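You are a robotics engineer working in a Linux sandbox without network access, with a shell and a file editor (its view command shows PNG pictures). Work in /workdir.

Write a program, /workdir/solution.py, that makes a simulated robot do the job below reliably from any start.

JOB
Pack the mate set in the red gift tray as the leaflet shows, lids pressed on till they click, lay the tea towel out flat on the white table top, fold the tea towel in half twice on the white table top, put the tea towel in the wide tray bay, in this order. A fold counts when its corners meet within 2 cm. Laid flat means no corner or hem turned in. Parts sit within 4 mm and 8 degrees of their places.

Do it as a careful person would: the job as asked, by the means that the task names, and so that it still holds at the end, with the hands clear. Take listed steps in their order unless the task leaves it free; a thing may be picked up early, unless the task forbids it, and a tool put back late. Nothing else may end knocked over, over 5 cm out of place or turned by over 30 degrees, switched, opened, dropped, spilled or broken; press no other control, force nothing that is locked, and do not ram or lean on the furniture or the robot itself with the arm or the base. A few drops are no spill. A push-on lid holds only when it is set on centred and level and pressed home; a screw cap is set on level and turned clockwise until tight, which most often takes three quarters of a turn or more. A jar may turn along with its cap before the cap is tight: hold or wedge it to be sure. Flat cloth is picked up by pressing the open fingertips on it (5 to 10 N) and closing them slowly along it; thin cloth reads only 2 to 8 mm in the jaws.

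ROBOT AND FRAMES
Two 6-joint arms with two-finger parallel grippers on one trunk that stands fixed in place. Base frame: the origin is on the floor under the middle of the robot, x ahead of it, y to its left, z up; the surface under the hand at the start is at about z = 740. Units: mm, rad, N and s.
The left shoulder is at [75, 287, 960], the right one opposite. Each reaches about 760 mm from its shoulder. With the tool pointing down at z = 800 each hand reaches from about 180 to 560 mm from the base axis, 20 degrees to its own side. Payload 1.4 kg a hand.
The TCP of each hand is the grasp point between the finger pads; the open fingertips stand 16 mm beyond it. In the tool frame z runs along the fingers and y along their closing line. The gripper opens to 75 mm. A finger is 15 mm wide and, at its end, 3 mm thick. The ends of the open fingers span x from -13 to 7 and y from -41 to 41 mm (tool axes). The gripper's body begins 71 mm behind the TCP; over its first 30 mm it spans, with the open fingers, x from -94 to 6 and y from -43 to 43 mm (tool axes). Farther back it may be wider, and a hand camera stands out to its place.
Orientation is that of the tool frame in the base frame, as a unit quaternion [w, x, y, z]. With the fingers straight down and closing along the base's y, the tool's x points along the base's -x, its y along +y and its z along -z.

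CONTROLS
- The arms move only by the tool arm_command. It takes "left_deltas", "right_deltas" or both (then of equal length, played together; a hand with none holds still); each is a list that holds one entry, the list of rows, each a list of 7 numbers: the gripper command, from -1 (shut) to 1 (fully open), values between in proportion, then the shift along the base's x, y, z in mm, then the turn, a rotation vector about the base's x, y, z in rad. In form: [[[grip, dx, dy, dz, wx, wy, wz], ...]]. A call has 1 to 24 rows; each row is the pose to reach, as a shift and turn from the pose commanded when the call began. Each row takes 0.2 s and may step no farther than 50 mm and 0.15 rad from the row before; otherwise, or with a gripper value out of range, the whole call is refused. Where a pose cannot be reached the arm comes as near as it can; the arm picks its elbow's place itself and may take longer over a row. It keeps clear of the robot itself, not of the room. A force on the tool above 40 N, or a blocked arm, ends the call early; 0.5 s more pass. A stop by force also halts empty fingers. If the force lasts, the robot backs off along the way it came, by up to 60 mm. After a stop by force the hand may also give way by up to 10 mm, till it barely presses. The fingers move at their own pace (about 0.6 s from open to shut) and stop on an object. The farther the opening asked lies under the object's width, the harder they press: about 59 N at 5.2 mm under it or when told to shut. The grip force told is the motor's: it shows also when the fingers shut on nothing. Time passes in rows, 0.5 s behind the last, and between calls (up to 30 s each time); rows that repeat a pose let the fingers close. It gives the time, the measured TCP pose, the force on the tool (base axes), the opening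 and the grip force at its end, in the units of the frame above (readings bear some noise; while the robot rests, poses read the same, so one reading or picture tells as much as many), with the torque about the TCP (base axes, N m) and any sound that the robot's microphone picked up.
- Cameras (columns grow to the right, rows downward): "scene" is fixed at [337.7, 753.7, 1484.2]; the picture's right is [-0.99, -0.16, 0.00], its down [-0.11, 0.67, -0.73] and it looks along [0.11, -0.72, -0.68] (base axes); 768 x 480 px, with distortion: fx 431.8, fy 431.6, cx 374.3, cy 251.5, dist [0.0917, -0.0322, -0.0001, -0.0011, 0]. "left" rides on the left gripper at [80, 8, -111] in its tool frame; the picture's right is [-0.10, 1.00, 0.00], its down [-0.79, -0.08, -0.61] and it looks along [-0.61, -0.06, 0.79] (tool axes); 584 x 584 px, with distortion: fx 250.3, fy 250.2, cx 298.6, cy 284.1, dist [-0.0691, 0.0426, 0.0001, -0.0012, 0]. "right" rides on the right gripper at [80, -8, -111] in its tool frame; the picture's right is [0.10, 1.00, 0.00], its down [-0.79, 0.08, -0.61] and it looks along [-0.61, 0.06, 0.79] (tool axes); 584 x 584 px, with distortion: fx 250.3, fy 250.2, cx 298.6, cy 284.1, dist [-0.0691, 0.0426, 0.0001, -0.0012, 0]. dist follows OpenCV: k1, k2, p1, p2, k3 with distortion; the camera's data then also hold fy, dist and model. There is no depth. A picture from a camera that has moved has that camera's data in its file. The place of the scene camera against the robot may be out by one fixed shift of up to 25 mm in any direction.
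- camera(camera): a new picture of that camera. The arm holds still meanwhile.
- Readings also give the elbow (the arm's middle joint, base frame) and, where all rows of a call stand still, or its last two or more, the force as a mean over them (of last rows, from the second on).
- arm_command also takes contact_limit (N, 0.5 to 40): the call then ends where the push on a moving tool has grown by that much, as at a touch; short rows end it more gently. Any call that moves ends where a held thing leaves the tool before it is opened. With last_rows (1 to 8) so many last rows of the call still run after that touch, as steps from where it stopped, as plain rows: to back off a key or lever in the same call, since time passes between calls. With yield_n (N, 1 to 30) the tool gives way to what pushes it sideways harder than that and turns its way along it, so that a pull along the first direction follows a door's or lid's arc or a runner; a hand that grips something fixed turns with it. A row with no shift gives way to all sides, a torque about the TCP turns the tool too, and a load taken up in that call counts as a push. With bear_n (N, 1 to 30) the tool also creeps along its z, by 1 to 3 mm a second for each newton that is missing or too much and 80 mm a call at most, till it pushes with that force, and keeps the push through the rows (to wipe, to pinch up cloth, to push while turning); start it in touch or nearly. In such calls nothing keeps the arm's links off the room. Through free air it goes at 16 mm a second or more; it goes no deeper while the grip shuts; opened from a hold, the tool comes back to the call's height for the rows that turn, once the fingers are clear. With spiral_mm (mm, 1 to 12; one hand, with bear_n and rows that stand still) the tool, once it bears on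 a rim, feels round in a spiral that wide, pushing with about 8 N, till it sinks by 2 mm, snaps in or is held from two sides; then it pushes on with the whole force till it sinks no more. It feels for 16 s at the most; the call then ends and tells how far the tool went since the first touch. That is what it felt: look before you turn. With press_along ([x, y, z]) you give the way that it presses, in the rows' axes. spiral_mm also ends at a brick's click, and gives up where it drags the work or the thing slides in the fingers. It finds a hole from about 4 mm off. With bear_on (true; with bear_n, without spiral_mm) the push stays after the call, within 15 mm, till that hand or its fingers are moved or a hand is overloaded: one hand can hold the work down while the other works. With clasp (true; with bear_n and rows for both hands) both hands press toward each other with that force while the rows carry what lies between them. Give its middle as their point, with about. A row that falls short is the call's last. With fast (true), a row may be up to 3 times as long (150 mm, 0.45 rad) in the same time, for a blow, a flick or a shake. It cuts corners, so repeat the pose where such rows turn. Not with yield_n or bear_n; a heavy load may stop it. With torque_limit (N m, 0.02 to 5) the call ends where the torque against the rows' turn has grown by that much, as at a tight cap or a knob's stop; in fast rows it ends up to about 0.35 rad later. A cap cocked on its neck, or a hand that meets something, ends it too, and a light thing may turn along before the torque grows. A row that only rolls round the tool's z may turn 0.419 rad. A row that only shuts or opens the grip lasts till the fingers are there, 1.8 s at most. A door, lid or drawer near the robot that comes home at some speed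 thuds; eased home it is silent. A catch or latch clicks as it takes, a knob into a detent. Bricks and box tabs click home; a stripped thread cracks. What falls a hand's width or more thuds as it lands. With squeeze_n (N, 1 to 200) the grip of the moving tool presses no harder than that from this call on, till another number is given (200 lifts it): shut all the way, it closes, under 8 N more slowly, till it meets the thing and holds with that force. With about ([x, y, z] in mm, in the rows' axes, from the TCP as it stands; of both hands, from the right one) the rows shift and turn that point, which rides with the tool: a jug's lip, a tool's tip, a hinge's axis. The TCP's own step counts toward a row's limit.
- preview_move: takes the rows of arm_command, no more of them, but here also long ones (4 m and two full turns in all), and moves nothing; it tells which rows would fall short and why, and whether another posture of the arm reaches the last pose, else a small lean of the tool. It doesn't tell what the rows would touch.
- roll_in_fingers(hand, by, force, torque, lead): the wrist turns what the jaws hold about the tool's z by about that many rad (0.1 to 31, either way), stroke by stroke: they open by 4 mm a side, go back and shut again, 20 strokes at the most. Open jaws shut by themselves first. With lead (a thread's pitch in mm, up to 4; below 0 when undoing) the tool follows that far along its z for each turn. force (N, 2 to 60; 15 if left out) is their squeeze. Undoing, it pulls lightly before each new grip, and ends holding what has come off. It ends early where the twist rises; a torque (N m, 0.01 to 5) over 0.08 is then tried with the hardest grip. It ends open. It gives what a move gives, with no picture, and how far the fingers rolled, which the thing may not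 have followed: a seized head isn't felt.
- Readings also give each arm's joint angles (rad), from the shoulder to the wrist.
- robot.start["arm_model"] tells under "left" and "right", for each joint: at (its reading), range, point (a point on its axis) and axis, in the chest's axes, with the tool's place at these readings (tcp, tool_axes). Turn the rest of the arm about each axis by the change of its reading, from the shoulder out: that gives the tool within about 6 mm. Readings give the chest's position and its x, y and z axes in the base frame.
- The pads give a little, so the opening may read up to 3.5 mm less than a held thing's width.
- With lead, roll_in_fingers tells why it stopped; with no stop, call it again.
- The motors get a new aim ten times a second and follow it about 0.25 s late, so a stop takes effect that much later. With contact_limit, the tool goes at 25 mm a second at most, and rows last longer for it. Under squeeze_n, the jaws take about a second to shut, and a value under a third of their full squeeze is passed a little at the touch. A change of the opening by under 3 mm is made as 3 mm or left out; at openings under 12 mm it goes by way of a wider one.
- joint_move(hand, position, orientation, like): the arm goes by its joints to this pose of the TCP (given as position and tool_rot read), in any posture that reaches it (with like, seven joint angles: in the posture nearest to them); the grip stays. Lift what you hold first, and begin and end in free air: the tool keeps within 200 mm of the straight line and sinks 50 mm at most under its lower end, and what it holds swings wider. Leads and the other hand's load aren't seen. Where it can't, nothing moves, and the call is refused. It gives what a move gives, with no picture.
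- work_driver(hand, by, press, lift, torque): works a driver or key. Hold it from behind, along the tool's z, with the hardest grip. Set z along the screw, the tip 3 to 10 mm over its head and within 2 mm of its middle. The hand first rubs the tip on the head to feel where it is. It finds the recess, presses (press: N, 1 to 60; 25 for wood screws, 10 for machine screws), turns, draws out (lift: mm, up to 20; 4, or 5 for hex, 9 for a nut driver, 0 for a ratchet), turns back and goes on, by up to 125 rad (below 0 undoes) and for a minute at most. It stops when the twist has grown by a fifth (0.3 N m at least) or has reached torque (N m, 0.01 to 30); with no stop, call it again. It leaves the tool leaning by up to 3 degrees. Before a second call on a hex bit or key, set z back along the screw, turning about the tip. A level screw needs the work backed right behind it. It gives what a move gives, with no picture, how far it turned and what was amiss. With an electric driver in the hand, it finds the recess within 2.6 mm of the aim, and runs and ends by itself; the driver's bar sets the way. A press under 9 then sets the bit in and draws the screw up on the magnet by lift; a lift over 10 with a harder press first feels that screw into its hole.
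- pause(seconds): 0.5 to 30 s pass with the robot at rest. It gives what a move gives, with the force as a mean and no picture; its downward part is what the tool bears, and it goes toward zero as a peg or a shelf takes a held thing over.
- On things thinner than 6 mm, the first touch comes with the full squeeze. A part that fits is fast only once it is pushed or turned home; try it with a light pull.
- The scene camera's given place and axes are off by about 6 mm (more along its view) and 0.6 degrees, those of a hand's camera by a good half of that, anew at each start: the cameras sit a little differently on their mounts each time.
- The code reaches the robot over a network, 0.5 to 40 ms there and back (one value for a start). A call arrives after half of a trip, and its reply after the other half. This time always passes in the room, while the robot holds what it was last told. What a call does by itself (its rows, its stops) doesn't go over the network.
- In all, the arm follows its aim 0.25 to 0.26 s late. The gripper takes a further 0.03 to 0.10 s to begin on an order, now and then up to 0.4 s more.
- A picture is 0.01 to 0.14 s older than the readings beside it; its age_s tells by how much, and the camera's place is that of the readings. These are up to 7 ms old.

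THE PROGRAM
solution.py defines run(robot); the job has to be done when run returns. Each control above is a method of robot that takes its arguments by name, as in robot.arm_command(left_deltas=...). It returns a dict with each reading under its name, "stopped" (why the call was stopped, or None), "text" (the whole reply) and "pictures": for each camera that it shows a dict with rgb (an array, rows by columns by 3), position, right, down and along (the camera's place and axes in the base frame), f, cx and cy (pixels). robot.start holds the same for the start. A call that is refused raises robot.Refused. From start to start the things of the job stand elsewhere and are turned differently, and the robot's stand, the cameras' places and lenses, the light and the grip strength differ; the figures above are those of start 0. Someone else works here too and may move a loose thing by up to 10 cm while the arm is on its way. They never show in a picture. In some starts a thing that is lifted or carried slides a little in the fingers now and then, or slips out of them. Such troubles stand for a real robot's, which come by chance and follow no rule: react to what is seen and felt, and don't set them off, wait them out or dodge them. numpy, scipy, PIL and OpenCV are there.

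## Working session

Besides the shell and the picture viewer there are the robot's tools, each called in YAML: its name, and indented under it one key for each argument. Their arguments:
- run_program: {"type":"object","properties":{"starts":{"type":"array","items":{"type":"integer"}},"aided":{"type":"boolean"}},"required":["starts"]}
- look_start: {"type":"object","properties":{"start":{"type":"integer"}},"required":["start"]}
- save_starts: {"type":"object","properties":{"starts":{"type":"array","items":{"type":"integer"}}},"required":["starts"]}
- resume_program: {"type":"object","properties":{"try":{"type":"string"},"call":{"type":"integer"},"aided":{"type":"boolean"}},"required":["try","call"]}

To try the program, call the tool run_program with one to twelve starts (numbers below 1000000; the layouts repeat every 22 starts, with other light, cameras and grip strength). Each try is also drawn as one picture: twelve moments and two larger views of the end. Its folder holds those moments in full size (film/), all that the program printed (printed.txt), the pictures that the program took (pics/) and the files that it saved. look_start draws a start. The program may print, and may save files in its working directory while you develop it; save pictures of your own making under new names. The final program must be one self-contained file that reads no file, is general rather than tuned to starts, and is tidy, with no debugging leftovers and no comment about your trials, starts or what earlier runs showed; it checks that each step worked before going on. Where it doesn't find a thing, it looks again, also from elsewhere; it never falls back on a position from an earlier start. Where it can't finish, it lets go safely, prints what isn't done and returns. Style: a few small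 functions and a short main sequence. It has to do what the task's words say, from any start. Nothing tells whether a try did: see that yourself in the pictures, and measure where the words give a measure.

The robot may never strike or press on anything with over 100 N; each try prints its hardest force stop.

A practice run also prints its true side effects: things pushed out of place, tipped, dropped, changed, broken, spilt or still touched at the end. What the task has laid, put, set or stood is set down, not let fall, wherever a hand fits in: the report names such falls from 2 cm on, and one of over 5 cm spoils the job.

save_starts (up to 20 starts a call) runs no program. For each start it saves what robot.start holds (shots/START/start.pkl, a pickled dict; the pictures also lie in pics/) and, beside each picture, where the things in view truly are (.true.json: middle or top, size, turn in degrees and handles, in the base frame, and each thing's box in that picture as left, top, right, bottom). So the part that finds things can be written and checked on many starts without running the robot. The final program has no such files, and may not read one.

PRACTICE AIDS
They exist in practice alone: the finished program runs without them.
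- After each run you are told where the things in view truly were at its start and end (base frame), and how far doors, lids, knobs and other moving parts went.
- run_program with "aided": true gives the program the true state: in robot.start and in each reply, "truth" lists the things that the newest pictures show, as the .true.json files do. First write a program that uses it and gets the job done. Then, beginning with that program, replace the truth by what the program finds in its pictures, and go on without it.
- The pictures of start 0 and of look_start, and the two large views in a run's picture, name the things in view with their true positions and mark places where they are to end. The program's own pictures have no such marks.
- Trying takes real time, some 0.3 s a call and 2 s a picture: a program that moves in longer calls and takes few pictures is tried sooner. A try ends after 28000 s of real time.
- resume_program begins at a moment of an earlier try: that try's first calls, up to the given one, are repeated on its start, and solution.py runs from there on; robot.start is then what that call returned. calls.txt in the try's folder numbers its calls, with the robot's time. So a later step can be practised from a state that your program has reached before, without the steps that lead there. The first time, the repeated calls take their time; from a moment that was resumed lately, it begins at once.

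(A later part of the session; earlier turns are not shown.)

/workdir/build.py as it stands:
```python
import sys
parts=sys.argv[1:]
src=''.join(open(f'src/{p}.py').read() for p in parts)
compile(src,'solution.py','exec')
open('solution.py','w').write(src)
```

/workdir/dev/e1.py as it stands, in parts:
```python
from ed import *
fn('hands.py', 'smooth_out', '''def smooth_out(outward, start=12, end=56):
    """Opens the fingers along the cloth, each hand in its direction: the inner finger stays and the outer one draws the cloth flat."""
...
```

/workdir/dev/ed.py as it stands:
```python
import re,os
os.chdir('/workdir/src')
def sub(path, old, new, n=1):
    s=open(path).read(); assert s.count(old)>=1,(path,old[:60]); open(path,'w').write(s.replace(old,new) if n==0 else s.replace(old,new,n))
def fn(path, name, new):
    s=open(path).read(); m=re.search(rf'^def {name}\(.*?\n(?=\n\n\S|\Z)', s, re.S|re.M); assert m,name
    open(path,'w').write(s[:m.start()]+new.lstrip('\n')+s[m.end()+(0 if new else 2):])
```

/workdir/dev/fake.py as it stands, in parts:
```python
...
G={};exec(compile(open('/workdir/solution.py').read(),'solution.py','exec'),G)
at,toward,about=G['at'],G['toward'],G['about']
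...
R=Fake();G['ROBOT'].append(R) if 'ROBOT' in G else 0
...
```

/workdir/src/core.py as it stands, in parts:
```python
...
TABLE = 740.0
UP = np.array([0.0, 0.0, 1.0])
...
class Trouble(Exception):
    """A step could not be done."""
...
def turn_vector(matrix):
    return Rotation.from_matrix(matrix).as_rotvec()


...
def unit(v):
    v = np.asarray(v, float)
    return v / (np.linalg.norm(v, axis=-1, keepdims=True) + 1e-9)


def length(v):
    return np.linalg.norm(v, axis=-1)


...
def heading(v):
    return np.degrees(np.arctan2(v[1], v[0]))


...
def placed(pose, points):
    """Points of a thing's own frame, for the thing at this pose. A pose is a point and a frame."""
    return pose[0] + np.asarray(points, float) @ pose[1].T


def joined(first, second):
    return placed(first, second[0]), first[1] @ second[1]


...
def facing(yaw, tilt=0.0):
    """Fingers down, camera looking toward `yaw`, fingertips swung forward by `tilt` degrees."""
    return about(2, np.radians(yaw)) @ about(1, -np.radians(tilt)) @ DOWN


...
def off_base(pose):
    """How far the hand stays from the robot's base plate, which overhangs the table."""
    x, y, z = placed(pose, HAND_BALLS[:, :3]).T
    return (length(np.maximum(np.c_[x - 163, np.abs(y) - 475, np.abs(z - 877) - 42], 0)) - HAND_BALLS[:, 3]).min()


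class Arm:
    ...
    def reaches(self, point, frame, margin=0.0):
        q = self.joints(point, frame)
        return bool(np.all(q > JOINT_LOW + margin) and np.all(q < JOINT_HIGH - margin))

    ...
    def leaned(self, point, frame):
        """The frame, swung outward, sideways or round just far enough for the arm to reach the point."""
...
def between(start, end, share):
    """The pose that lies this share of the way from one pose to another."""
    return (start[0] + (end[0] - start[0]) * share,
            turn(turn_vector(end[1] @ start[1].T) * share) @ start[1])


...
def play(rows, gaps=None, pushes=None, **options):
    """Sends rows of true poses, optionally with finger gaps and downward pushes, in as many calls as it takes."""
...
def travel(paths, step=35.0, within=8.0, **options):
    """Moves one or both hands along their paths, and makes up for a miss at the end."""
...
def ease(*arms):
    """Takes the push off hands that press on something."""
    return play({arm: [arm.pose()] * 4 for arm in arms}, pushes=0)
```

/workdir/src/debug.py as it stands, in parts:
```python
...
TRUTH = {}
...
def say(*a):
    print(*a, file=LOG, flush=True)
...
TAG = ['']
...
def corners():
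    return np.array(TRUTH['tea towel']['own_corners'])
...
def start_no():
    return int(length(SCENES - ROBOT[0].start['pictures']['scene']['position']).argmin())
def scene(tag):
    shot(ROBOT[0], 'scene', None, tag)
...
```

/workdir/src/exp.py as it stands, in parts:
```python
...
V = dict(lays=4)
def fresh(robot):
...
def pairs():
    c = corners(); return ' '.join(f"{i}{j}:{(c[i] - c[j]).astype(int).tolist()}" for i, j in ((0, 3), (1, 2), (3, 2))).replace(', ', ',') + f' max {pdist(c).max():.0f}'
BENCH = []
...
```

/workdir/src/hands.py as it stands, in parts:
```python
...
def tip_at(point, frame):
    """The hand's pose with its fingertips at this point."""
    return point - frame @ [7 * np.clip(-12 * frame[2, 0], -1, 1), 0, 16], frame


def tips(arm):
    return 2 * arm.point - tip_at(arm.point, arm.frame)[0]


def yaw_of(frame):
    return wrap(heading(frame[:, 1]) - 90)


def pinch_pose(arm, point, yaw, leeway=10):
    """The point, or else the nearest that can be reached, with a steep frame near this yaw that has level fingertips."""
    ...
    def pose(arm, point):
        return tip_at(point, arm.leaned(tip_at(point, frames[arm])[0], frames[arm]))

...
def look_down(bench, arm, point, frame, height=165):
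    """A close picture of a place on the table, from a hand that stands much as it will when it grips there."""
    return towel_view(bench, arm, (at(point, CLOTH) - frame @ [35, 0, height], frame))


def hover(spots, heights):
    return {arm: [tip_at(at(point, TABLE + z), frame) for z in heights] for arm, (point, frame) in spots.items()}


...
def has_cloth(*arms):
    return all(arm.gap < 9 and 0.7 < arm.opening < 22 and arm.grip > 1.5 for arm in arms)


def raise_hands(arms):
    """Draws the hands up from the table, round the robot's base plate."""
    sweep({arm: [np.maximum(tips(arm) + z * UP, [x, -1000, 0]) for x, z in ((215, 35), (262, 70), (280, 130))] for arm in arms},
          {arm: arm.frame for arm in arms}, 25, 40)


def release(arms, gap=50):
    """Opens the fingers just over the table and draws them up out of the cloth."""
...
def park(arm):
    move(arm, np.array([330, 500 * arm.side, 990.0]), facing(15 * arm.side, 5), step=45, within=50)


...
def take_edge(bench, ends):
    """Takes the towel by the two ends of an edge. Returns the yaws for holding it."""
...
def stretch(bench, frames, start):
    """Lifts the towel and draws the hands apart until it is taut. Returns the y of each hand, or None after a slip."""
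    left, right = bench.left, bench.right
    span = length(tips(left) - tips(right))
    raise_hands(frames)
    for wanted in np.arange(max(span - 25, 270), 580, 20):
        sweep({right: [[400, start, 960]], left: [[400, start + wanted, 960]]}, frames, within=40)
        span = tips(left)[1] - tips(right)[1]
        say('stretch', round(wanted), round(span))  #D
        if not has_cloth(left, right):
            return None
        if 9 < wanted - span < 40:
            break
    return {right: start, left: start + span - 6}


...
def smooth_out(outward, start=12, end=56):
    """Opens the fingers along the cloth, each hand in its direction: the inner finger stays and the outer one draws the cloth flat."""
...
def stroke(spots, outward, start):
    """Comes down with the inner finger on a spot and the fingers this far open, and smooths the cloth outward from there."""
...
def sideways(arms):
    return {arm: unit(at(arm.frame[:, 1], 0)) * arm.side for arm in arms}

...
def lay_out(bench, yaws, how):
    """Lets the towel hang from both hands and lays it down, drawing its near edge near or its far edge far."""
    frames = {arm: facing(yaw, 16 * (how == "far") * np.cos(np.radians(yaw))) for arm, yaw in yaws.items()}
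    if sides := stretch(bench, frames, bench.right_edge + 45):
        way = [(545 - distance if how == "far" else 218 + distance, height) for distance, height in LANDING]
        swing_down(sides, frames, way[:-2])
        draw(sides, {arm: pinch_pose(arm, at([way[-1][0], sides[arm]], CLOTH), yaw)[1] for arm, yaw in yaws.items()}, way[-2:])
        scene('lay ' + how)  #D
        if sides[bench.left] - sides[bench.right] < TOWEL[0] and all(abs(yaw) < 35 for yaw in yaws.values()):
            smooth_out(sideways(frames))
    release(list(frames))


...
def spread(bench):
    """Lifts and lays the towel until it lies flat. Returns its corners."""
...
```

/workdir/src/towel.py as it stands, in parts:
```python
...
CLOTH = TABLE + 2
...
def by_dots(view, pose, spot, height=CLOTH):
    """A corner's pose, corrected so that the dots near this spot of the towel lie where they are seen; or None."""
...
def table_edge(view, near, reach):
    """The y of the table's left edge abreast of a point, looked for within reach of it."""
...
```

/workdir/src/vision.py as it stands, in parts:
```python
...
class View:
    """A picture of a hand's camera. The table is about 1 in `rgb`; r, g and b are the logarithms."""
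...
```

```bash
cd /workdir; cp src/fold.py src/fold_v6.py; cp src/hands.py src/hands_v6.py
cat > src/fold.py <<'EOF'


# ---------------------------------------------------------------- folding the towel

FOLD_WAY = [(470, 325, 60), (430, 315, 58), (380, 300, 55), (330, 270, 50), (295, 240, 45), (290, 205, 40), (300, 170, 35),
            (330, 135, 25), (375, 85, 15), (415, 40, 8), (438, 12, 0)]
OVERHANG = 19.0


def inspect(bench, arm, point, tag, height=150):
    TAG[0] = 'T ' + tag
    view = look_down(bench, arm, point, facing(0), height)
    say('RESULT', tag, pairs(), TRUTH['tea towel']['top_z'])  #D
    return view


def pitched(arm, point, frame, pitch):
    """The hand's pose with its fingertips at a point, swung forward by as much of this pitch as it can."""
    poses = [tip_at(point, about(1, -np.radians(angle)) @ frame) for angle in np.arange(pitch, -10, -4)]
    poses = [pose for pose in poses if arm.reaches(*pose, 0.03) and off_base(pose) > 8]
    if poses:
        return poses[0]
    frame = about(1, -np.radians(pitch)) @ frame
    return tip_at(point, arm.leaned(*tip_at(point, frame)))


def carry(sides, frames, way, step=20, within=12):
    """Takes both hands side by side along a way of (x, height over the table, pitch)."""
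    travel({arm: [pitched(arm, np.array([x, y, TABLE + z]), frames[arm], pitch) for x, z, pitch in way] for arm, y in sides.items()}, step, within)


def first_fold(bench, four):
    """Lifts the towel by its far corners, lays its lower half down and draws the upper half over it. Returns the top corners."""
    arms = [bench.right, bench.left]
    TAG[0] = 'T far'  #D
    park(bench.left)
    yaws = take_edge(bench, [(corner[0], toward(angle)) for corner, angle in zip(four[2:], (-45, 45))])
    if None in yaws.values():
        raise Trouble("the towel's corners could not be pinched")
    frames = {arm: facing(yaws[arm], -np.degrees(np.arcsin(arm.frame[2, 0]))) for arm in arms}
    say('RESULT frames', [(round(yaws[arm]), round(-np.degrees(np.arcsin(arm.frame[2, 0])))) for arm in arms])  #D
    carry({arm: tips(arm)[1] for arm in arms}, frames, [(515, 50, 18), (480, 130, 38)], 30, 40)
    if not (sides := stretch(bench, {arm: about(1, -0.7) @ frames[arm] for arm in arms}, bench.tray_edge + 150)):
        raise Trouble("the towel slipped")
    carry(sides, frames, [(430, 320, 55), (490, 375, 60), *[(490, 375, 60)] * 2, (490, 345, 60)], 20, 30)
    scene('fold1 hang'); say('RESULT hang', corners()[:, :2].tolist())  #D
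    carry(sides, frames, FOLD_WAY[:7], 18, 30)
    scene('fold1 back'); say('RESULT back', corners().tolist())  #D
    carry(sides, frames, FOLD_WAY[7:10], 18, 30)
    TAG[0] = 'T fold1 low'; View(arms[0]); View(arms[1])  #D
    carry(sides, frames, FOLD_WAY[10:], 12, 4)
    TAG[0] = 'T fold1 laid'; View(arms[0]); View(arms[1]); say('RESULT laid', round(sides[arms[1]] - sides[arms[0]]), pairs())  #D
    top = [(at(tips(arm) + [12, 29 * arm.side, 0], CLOTH), about(2, -np.pi / 2 * arm.side) @ about(0, np.pi * (arm.side > 0))) for arm in arms]
    outward = sideways(arms)
    spots = smooth_out(outward)
    TAG[0] = 'T fold1 smooth'; View(arms[0]); View(arms[1]); say('RESULT smooth', pairs())  #D
    stroke(spots, outward, 24)
    release(arms)
    for arm, corner in zip(arms, top):  #D
        inspect(bench, arm, placed(corner, [35, 40, 0]), 'fold1 done')  #D
    return top


def slant(lean, tilt, yaw):
    """Fingers that lean across their jaws, tips toward the robot's right."""
    return about(2, np.radians(yaw)) @ about(0, -np.radians(lean)) @ facing(0, tilt)


def shove(arm, point, shift, swing=0, yaw=0):
    """Presses the open fingertips on the cloth at a point, and slides and turns it. Returns the motion as a pose."""
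    arm.gap = 70
    spot = {arm: pinch_pose(arm, point, yaw, 0)}
    travel(hover(spot, [70, 28]), 40, 8)
    play(hover(spot, [18, 10, 6, 6, 6]), pushes=[0, 0, 1, 3, 3])
    start = tips(arm), arm.frame
    goal = start[0] + shift, about(2, np.radians(swing)) @ start[1]
    for _ in range(4):
        here = at(tips(arm), start[0][2]), arm.frame
        miss = goal[0] - here[0]
        count = 2 + int(max(length(miss) / 18, length(turn_vector(goal[1] @ here[1].T)) / 0.1))
        aim = goal[0] + 5 * unit(miss), goal[1]
        rows = [between(here, aim, share) for share in np.r_[np.linspace(0, 1, count)[1:], 1, 1]]
        play({arm: [tip_at(point, frame if arm.reaches(*tip_at(point, frame)) else arm.leaned(*tip_at(point, frame))) for point, frame in rows]}, pushes=3)
        say('shove', shift, swing, 'miss', tips(arm) - goal[0], round(yaw_of(arm.frame) - yaw_of(goal[1])))  #D
        if length((tips(arm) - goal[0])[:2]) < 3.5:
            break
    turned = about(2, np.radians(yaw_of(arm.frame) - yaw_of(start[1])))
    motion = at(tips(arm) - turned @ start[0], 0), turned
    ease(arm)
    raise_hands([arm])
    return motion


def strip_end(bench, corner, height=210):
    """The pose of a top corner of the folded towel, as its dots show it; and the picture."""
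    view = look_down(bench, bench.left, placed(corner, [70, 70, 0]), facing(0), height)
    seen = by_dots(view, corner, [110, 80, 0], CLOTH + 3)
    say('RESULT end', seen and (seen[0], round(heading(seen[1][:, 0]))), 'prior', corner[0], 'true', min(corners() + bench.d, key=lambda c: length(c - corner[0])))  #D
    return seen or corner, view


def slide_out(bench, ends):
    """Slides the folded towel until its left end overhangs the table a little. Returns its top corners."""
    edge = None
    for _ in range(4):
        TAG[0] = 'T slide'  #D
        ends[1], view = strip_end(bench, ends[1])
        edge = edge or table_edge(view, [370, bench.tray_edge + 705], 70)
        way = edge + OVERHANG - placed(ends[1], [0, 70, 0])[1]
        say('RESULT edge', edge - bench.tray_edge, table_edge(view, [370, edge], 30) - edge, 'way', round(way), pairs())  #D
        if abs(way) < 4:
            break
        motion = shove(bench.left, placed(ends[1], [100, 86, 0]), np.array([0, way, 0]))
        ends = [joined(motion, end) for end in ends]
    return ends


def grip_overhang(arm, hem, yaw, lean, tilt, depth=16):
    """Grips all layers of an edge that overhangs the table, one finger coming from below."""
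    frame, outward = slant(lean, tilt, yaw), toward(yaw + 90)

    def rows(way):
        return {arm: [tip_at(at(hem + out * outward, TABLE + z) - gap / 2 * frame[:, 1], frame) for out, z, gap in way]}

    arm.gap, low = 75, -depth / np.tan(np.radians(lean)) - 7
    travel(rows([(22, 70, 75), (22, low + 10, 75), (10, low, 75)]), 30, 6)
    travel(rows([(-depth, low, 75)]), 10, 3)
    TAG[0] = 'T under'; View(arm)  #D
    way = np.c_[-depth - np.array([0, 0, 0, 1, 3, 5, 6, 6, 6, 6]), np.r_[np.linspace(low + 8, 16, 6), 16, 16, 16, 16], [66, 56, 46, 36, 26, 14, 0, 0, 0, 0]]
    play(rows(way), {arm: way[:, 2]})
    say('RESULT held', arm.opening, lean, tilt); TAG[0] = 'T held'; View(arm)  #D
    return has_cloth(arm)


def second_fold(bench, ends):
    """Takes the left end of the folded towel where it overhangs the table, and turns it over onto the right end."""
    arm, along, lean = bench.left, V['v2'], 35
    park(bench.right)
    ends = slide_out(bench, ends)
    TAG[0] = 'T aim'  #D
    ends[0], _ = strip_end(bench, ends[0], 170)
    hem, yaws = placed(ends[1], [0, along, 0]), [heading(-end[1][:, 1]) for end in ends]
    tilt = next((tilt for tilt in range(10, 40, 3) if arm.reaches(*tip_at(at(hem + [0, -10, 0], TABLE + 40), slant(lean, tilt, yaws[1])), 0.03)), 40)
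    if not grip_overhang(arm, hem, yaws[1], lean, tilt):
        raise Trouble("the towel's end could not be gripped")
    start, goal = tips(arm), placed(ends[0], [22, along, 0])

    def arc(shares):
        return {arm: [tip_at(at(start + (goal - start) * (1 - np.cos(np.pi * share)) / 2, TABLE + 20 + 150 * np.sin(np.pi * share) ** 0.8),
                             slant(lean * (1 - 2 * share), tilt, yaws[1] + share * (yaws[0] - yaws[1]))) for share in shares]}

    travel(arc(np.linspace(0.06, 0.5, 6)), 20, 30)
    TAG[0] = 'T arc top'; View(arm); scene('arc top'); say('RESULT top', pairs())  #D
    travel(arc(np.linspace(0.58, 0.88, 4)), 20, 30)
    TAG[0] = 'T arc low'; View(arm); scene('arc low'); say('RESULT low', pairs())  #D
    travel(arc([0.95, 0.999]), 12, 4)
    TAG[0] = 'T arc laid'; View(arm); say('RESULT laid2', pairs())  #D
    point, frame, outward = tips(arm), arm.frame, -ends[0][1][:, 0]
    way = [(12, 2, 0), (24, 8, 0), (36, 16, 0), (46, 26, 2), (46, 36, 10), (46, 42, 30)]
    play({arm: [tip_at(point + gap / 2 * frame[:, 1] + out * outward + z * UP, frame) for gap, out, z in way]}, {arm: [gap for gap, *_ in way]})
    raise_hands([arm])
    inspect(bench, arm, placed(ends[0], [110, 80, 0]), 'fold2 done', 210)
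    return ends[0]
EOF
cd dev; python3 - <<'EOF'
from ed import *
sub('hands.py', """    span = length(tips(left) - tips(right))
    raise_hands(frames)
""", """    span = length(tips(left) - tips(right))
""")
sub('hands.py', '''    """Lifts the towel and draws the hands apart until it is taut.''', '''    """Draws the raised hands apart until the towel is taut.''')
sub('hands.py', """    if sides := stretch(bench, frames, bench.right_edge + 45):""", """    raise_hands(frames)
    if sides := stretch(bench, frames, bench.right_edge + 45):""")
EOF
cd ..; cat > src/x27.py <<'EOF'
def main(robot):
    b = fresh(robot); BENCH.append(b); N = start_no() // 22
    V.update(lays=3, cheat=True, v2=[45, 60, 75, 60][N]); say('variant', V)
    ends = first_fold(b, spread(b))
    second_fold(b, ends)
    scene('end')
EOF
python3 build.py core vision tray towel hands fold debug exp x27
cat > dev/dry7.py <<'EOF'
from fake import *
G['BENCH'].append(b)
for te in (-178,-128,-78):
    b.tray_edge=te;b.right_edge=max(te+50,-70)
    G['V'].update(lays=2,cheat=True,v2=60);G['TAG'][0]='T'
    R.towel=(at([208,b.right_edge+10],742),about(2,np.pi/2)@about(0,np.pi));R.size=(460,345)
    four=G['spread'](b);print([f[0] for f in four],R.t)
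    old=G['stretch']
    def stretch(*a):
        r=old(*a);y=r[b.right];R.towel=(at([450,y-29],742),about(2,np.pi/2));R.size=(460,172)
        return {b.right:y,b.left:y+402}
    G['stretch']=stretch;G['table_edge']=lambda *a:te+705
    t=G['first_fold'](b,four);print([f[0] for f in t],R.t);G['stretch']=old
    o=G['shove']
    def shove(*a):
        m=o(*a);R.towel=G['joined'](m,R.towel);return m
    G['shove']=shove
    c=G['second_fold'](b,t);print(c[0],R.t);G['shove']=o
EOF
cd dev; time python3 dry7.py; grep -v "^PIC" /tmp/log.txt | grep -A200 "RESULT frames" | tail -95 | cut -c1-150
```

```text
[array([208.2, -60. , 742. ]), array([207.8, 399.7, 742. ]), array([552.8, -60.2, 742. ]), array([553.8, 399.9, 742. ])] 7.8999999999999995
[array([449.5, -57.4, 742. ]), array([449.6, 402.8, 742. ])] 85.99999999999997
[452.5  78.3 745. ] 167.0999999999999
[array([208.2, -60. , 742. ]), array([208.1, 399.9, 742. ]), array([553.5, -59.8, 742. ]), array([553.2, 399.9, 742. ])] 174.39999999999992
[array([449.5,  -7.4, 742. ]), array([449.5, 452.8, 742. ])] 252.5000000000001
[449.1 136.9 745. ] 298.7000000000001
[array([208.1, -18.1, 742. ]), array([208.3, 442. , 742. ]), array([553.3, -18. , 742. ]), array([553.5, 441.6, 742. ])] 306.0000000000001
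[array([449.5,  42.5, 742. ]), array([449.5, 502.7, 742. ])] 384.0999999999998
[448.4 186.4 745. ] 430.69999999999976
  t370.9 r9 r n4 [435.5  59.5 787.4] e [ -6.2  -3.  -18.6] [-1.4  0.8 -0.4] F [ 0.  -0.2  0.3] op 24.0  
  t370.9 r9 l n4 [439.7 485.7 787.3] e [ -5.9  -3.  -13.6] [-0.7  1.3  0. ] F [-1.1  1.  -0.7] op 24.0  
    >> ['']
  t371.8 r9 r n2 [435.5  59.5 787.4] e [ 6.6  3.6 18.5] [ 1.4 -0.8  0.4] F [ 0.  -0.2  0.3] op 24.0  
  t371.8 r9 l n2 [439.7 485.7 787.3] e [ 6.4  3.3 13.2] [ 0.7 -1.3 -0.2] F [-1.1  1.  -0.7] op 24.0  
    >> ['']
  t372.7 r9 r n2 [435.5  59.5 787.4] e [ -6.1  -3.  -18.8] [-1.4  0.8 -0.4] F [ 0.  -0.2  0.3] op 24.0  
  t372.7 r9 l n2 [439.7 485.7 787.3] e [ -6.   -2.8 -13.4] [-0.6  1.3  0. ] F [-1.1  1.  -0.7] op 24.0  
    >> ['']
  t373.6 r9 r n2 [435.5  59.5 787.4] e [ 6.6  3.7 18.5] [ 1.4 -0.8  0.4] F [ 0.  -0.2  0.3] op 24.0  
  t373.6 r9 l n2 [439.7 485.7 787.3] e [ 6.5  2.9 13.2] [ 0.6 -1.4 -0. ] F [-1.1  1.  -0.7] op 24.0  
    >> ['']
  t374.9 r9 r n4 [442.1  63.2 759.3] e [-14.7 -12.9 -29.8] [-3.   3.6  0.3] F [ 0.  -0.2  0.3] op 24.0  
  t374.9 r9 l n4 [446.1 488.6 759.4] e [-15.2  -7.3 -19.6] [-1.6  3.3  0. ] F [-1.1  1.  -0.7] op 24.0  
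    >> ['']
  t376.6 r9 r n6 [442.   42.2 729.4] e [ -8.1  -5.6 -13.6] [-1.   1.8  0.3] F [ 0.  -0.2  0.3] op 66.0  
  t376.6 r9 l n6 [446.1 509.6 739.9] e [-10.1  -3.1 -16.4] [-1.6  2.1 -0.3] F [-1.1  1.  -0.7] op 66.0  
    >> ['']
  t377.9 r9 r n4 [433.8  36.5 715.8] e [5.  2.5 0.4] [ 0.3 -1.  -0.5] F [ 0.  -0.2  0.3] op 66.0  
  t377.9 r9 l n4 [436.  506.5 723.5] e [5.1 1.1 0.2] [-0.  -1.  -0.2] F [-1.1  1.  -0.7] op 66.0  
    >> ['']
  t379.2 r9 r n4 [438.8  39.  716.2] e [-1.3 -1.3 -3.8] [-0.3  0.3 -0. ] F [ 0.  -0.2  0.3] op 66.0  
  t379.2 r9 l n4 [441.1 507.6 723.7] e [-0.8 -0.4 -1.7] [-0.1  0.2 -0. ] F [-1.1  1.  -0.7] op 66.0  
    >> ['']
  t381.3 r9 r n8 [437.5  37.7 842.4] e [0.8 0.8 3.4] [ 0.3 -0.3  0. ] F [ 0.  -0.2  0.3] op 66.0  
  t381.3 r9 l n8 [440.3 507.2 852. ] e [0.  0.  2.1] [ 0.1 -0.2 -0. ] F [-1.1  1.  -0.7] op 66.0  
    >> ['']
  t382.8 r9 r n5 [444.5  77.5 892. ] e [ -2.4  -2.5 -14.9] [-1.1  1.2  0.3] F [ 0.  -0.2  0.3] op 75.0  
    >> ['']
RESULT fold1 done 03:[345,0,0] 12:[345,0,0] 32:[0,-460,0] max 575 745
  t384.1 r9 l n4 [444.5 467.7 892. ] e [-2.4 -1.1 -9.7] [-0.5  1.2  0.1] F [-1.1  1.  -0.7] op 75.0  
    >> ['']
RESULT fold1 done 03:[345,0,0] 12:[345,0,0] 32:[0,-460,0] max 575 745
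  t387.6 r9 r n15 [ 330. -500.  990.] e [-0.9 -0.3  5. ] [ 0.1 -0.3  0. ] F [ 0.  -0.2  0.3] op 75.0  
    >> ['']
  t388.7 r9 l n3 [414.5 432.7 952. ] e [-2.9 -1.2  5. ] [-0.  -0.4  0. ] F [-1.1  1.  -0.7] op 75.0  
    >> ['']
dots 6 [-0.3  1.2  3. ] 0.7
RESULT end (array([449.3, 504. , 745. ]), -90) prior [449.5 502.7 742. ] true [450. 503. 742.]
RESULT edge 705 0 way 142 03:[345,0,0] 12:[345,0,0] 32:[0,-460,0] max 575
  t390.6 r9 l n7 [363.3 404.  784. ] e [ 0.4  0.5 -6.6] [-0.   0.3 -0. ] F [-1.1  1.  -0.7] op 70.0  
    >> ['']
  t392.1 r9 l n5 [363.3 404.  762. ] e [-0.9 -3.6 -5. ] [-1.1 -0.1  0. ] F [-1.1  1.  -0.7] op 70.0  
    >> ['']
  t394.6 r9 l n10 [362.4 547.4 757. ] e [ 1.  -2.  -5.6] [-1.7 -0.4 -0.2] F [-1.1  1.  -0.7] op 70.0  
    >> ['']
shove [  0. 142.   0.] 0 miss [ 0.5  2.6 -5.5] 0
  t395.9 r9 l n4 [363.4 545.5 751.4] e [ 5.8  3.5 10.2] [ 0.5 -1.   0.1] F [-1.1  1.  -0.7] op 70.0  
    >> ['']
  t398.0 r9 l n8 [369.2 549.  891.6] e [ 3.9  2.2 10.6] [ 0.5 -1.   0. ] F [-1.1  1.  -0.7] op 70.0  
    >> ['']
  t399.1 r9 l n3 [414.9 578.5 952. ] e [-0.4 -1.6 -9.8] [-0.8  1.1  0.1] F [-1.1  1.  -0.7] op 75.0  
    >> ['']
dots 6 [-0.3 -0.   0. ] 0.7
RESULT end (array([450. , 648.1, 745. ]), -90) prior [450.2 648.2 745. ] true [450.9 647.3 742. ]
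RESULT edge 705 0 way -2 03:[344,-1,0] 12:[344,-1,0] 32:[-1,-459,0] max 575
  t401.4 r10 l n9 [413.9 257.1 912. ] e [-0.5 -1.5  2.1] [-0.1 -0.2  0. ] F [-1.1  1.  -0.7] op 75.0  
    >> ['']
dots 6 [-0.4 -0.4  3. ] 0.8
RESULT end (array([448.4, 186.4, 745. ]), 90) prior [448.6 186.8 742. ] true [449.2 187.3 742. ]
  t405.7 r10 l n19 [385.9 637.4 745.6] e [3.3 2.4 6. ] [ 0.5 -0.9  0.4] F [-1.1  1.  -0.7] op 75.0  
    >> ['']
  t406.6 r10 l n2 [385.9 637.4 745.6] e [-3.6 -2.1 -9.4] [-0.5  1.  -0.5] F [-1.1  1.  -0.7] op 75.0  
    >> ['']
  t407.5 r10 l n2 [385.9 637.4 745.6] e [3.6 2.4 9.3] [ 0.5 -1.   0.5] F [-1.1  1.  -0.7] op 75.0  
    >> ['']
  t408.4 r10 l n2 [385.9 637.4 745.6] e [-3.7 -1.9 -9.4] [-0.5  1.  -0.5] F [-1.1  1.  -0.7] op 75.0  
    >> ['']
  t409.7 r10 l n4 [385.8 611.4 745.6] e [3.3 2.  8.9] [ 0.4 -1.   0.5] F [-1.1  1.  -0.7] op 75.0  
    >> ['']
  t410.6 r10 l n2 [385.8 611.4 745.6] e [-3.1 -1.5 -8.6] [-0.4  1.  -0.5] F [-1.1  1.  -0.7] op 75.0  
    >> ['']
  t411.5 r10 l n2 [385.8 611.4 745.6] e [3.1 1.7 8.6] [ 0.4 -1.   0.5] F [-1.1  1.  -0.7] op 75.0  
    >> ['']
  t412.4 r10 l n2 [385.8 611.4 745.6] e [-3.  -1.5 -8.6] [-0.4  1.  -0.5] F [-1.1  1.  -0.7] op 75.0  
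    >> ['']
  t414.9 r10 l n10 [385.9 636.2 769.9] e [-2.5  2.4 -0.4] [-0.   0.   0.4] F [-1.1  1.  -0.7] op 2  
    >> ['']
RESULT held 2 35 37
  t419.2 r10 l n19 [383.9 418.7 927. ] e [ 2.6 -1.1  5.5] [ 0.5 -0.8 -0. ] F [-1.1  1.  -0.7] op 2  
    >> ['']
RESULT top 03:[344,-1,0] 12:[344,-1,0] 32:[-1,-459,0] max 575
  t422.5 r10 l n14 [384.4 215.8 842.6] e [ 3.3 -1.7 -0.9] [-0.4 -0.2  0.1] F [-1.1  1.  -0.7] op 2  
    >> ['']
RESULT low 03:[344,-1,0] 12:[344,-1,0] 32:[-1,-459,0] max 575
  t424.4 r10 l n7 [384.4 198.9 775.4] e [-0.5 -0.1 -0.8] [-0. -0.  0.] F [-1.1  1.  -0.7] op 2  
    >> ['']
RESULT laid2 03:[344,-1,0] 12:[344,-1,0] 32:[-1,-459,0] max 575
  t426.1 r10 l n6 [383.8 175.6 817.8] e [-0.3 -0.   5.9] [-0.2 -0.2 -0. ] F [-1.1  1.  -0.7] op 46.0  
    >> ['']
  t428.2 r10 l n8 [383.5 175.6 953.6] e [-1.7  1.4  0.5] [ 0.  0. -0.] F [-1.1  1.  -0.7] op 46.0  
    >> ['']
  t430.7 r10 l n10 [403.7 296.7 952. ] e [-0.2  1.9 -6.5] [-0.4  1.1 -0.7] F [-1.1  1.  -0.7] op 75.0  
    >> ['']
RESULT fold2 done 03:[344,-1,0] 12:[344,-1,0] 32:[-1,-459,0] max 575 745
real	0m11.140s
user	0m15.345s
sys	0m0.627s
```

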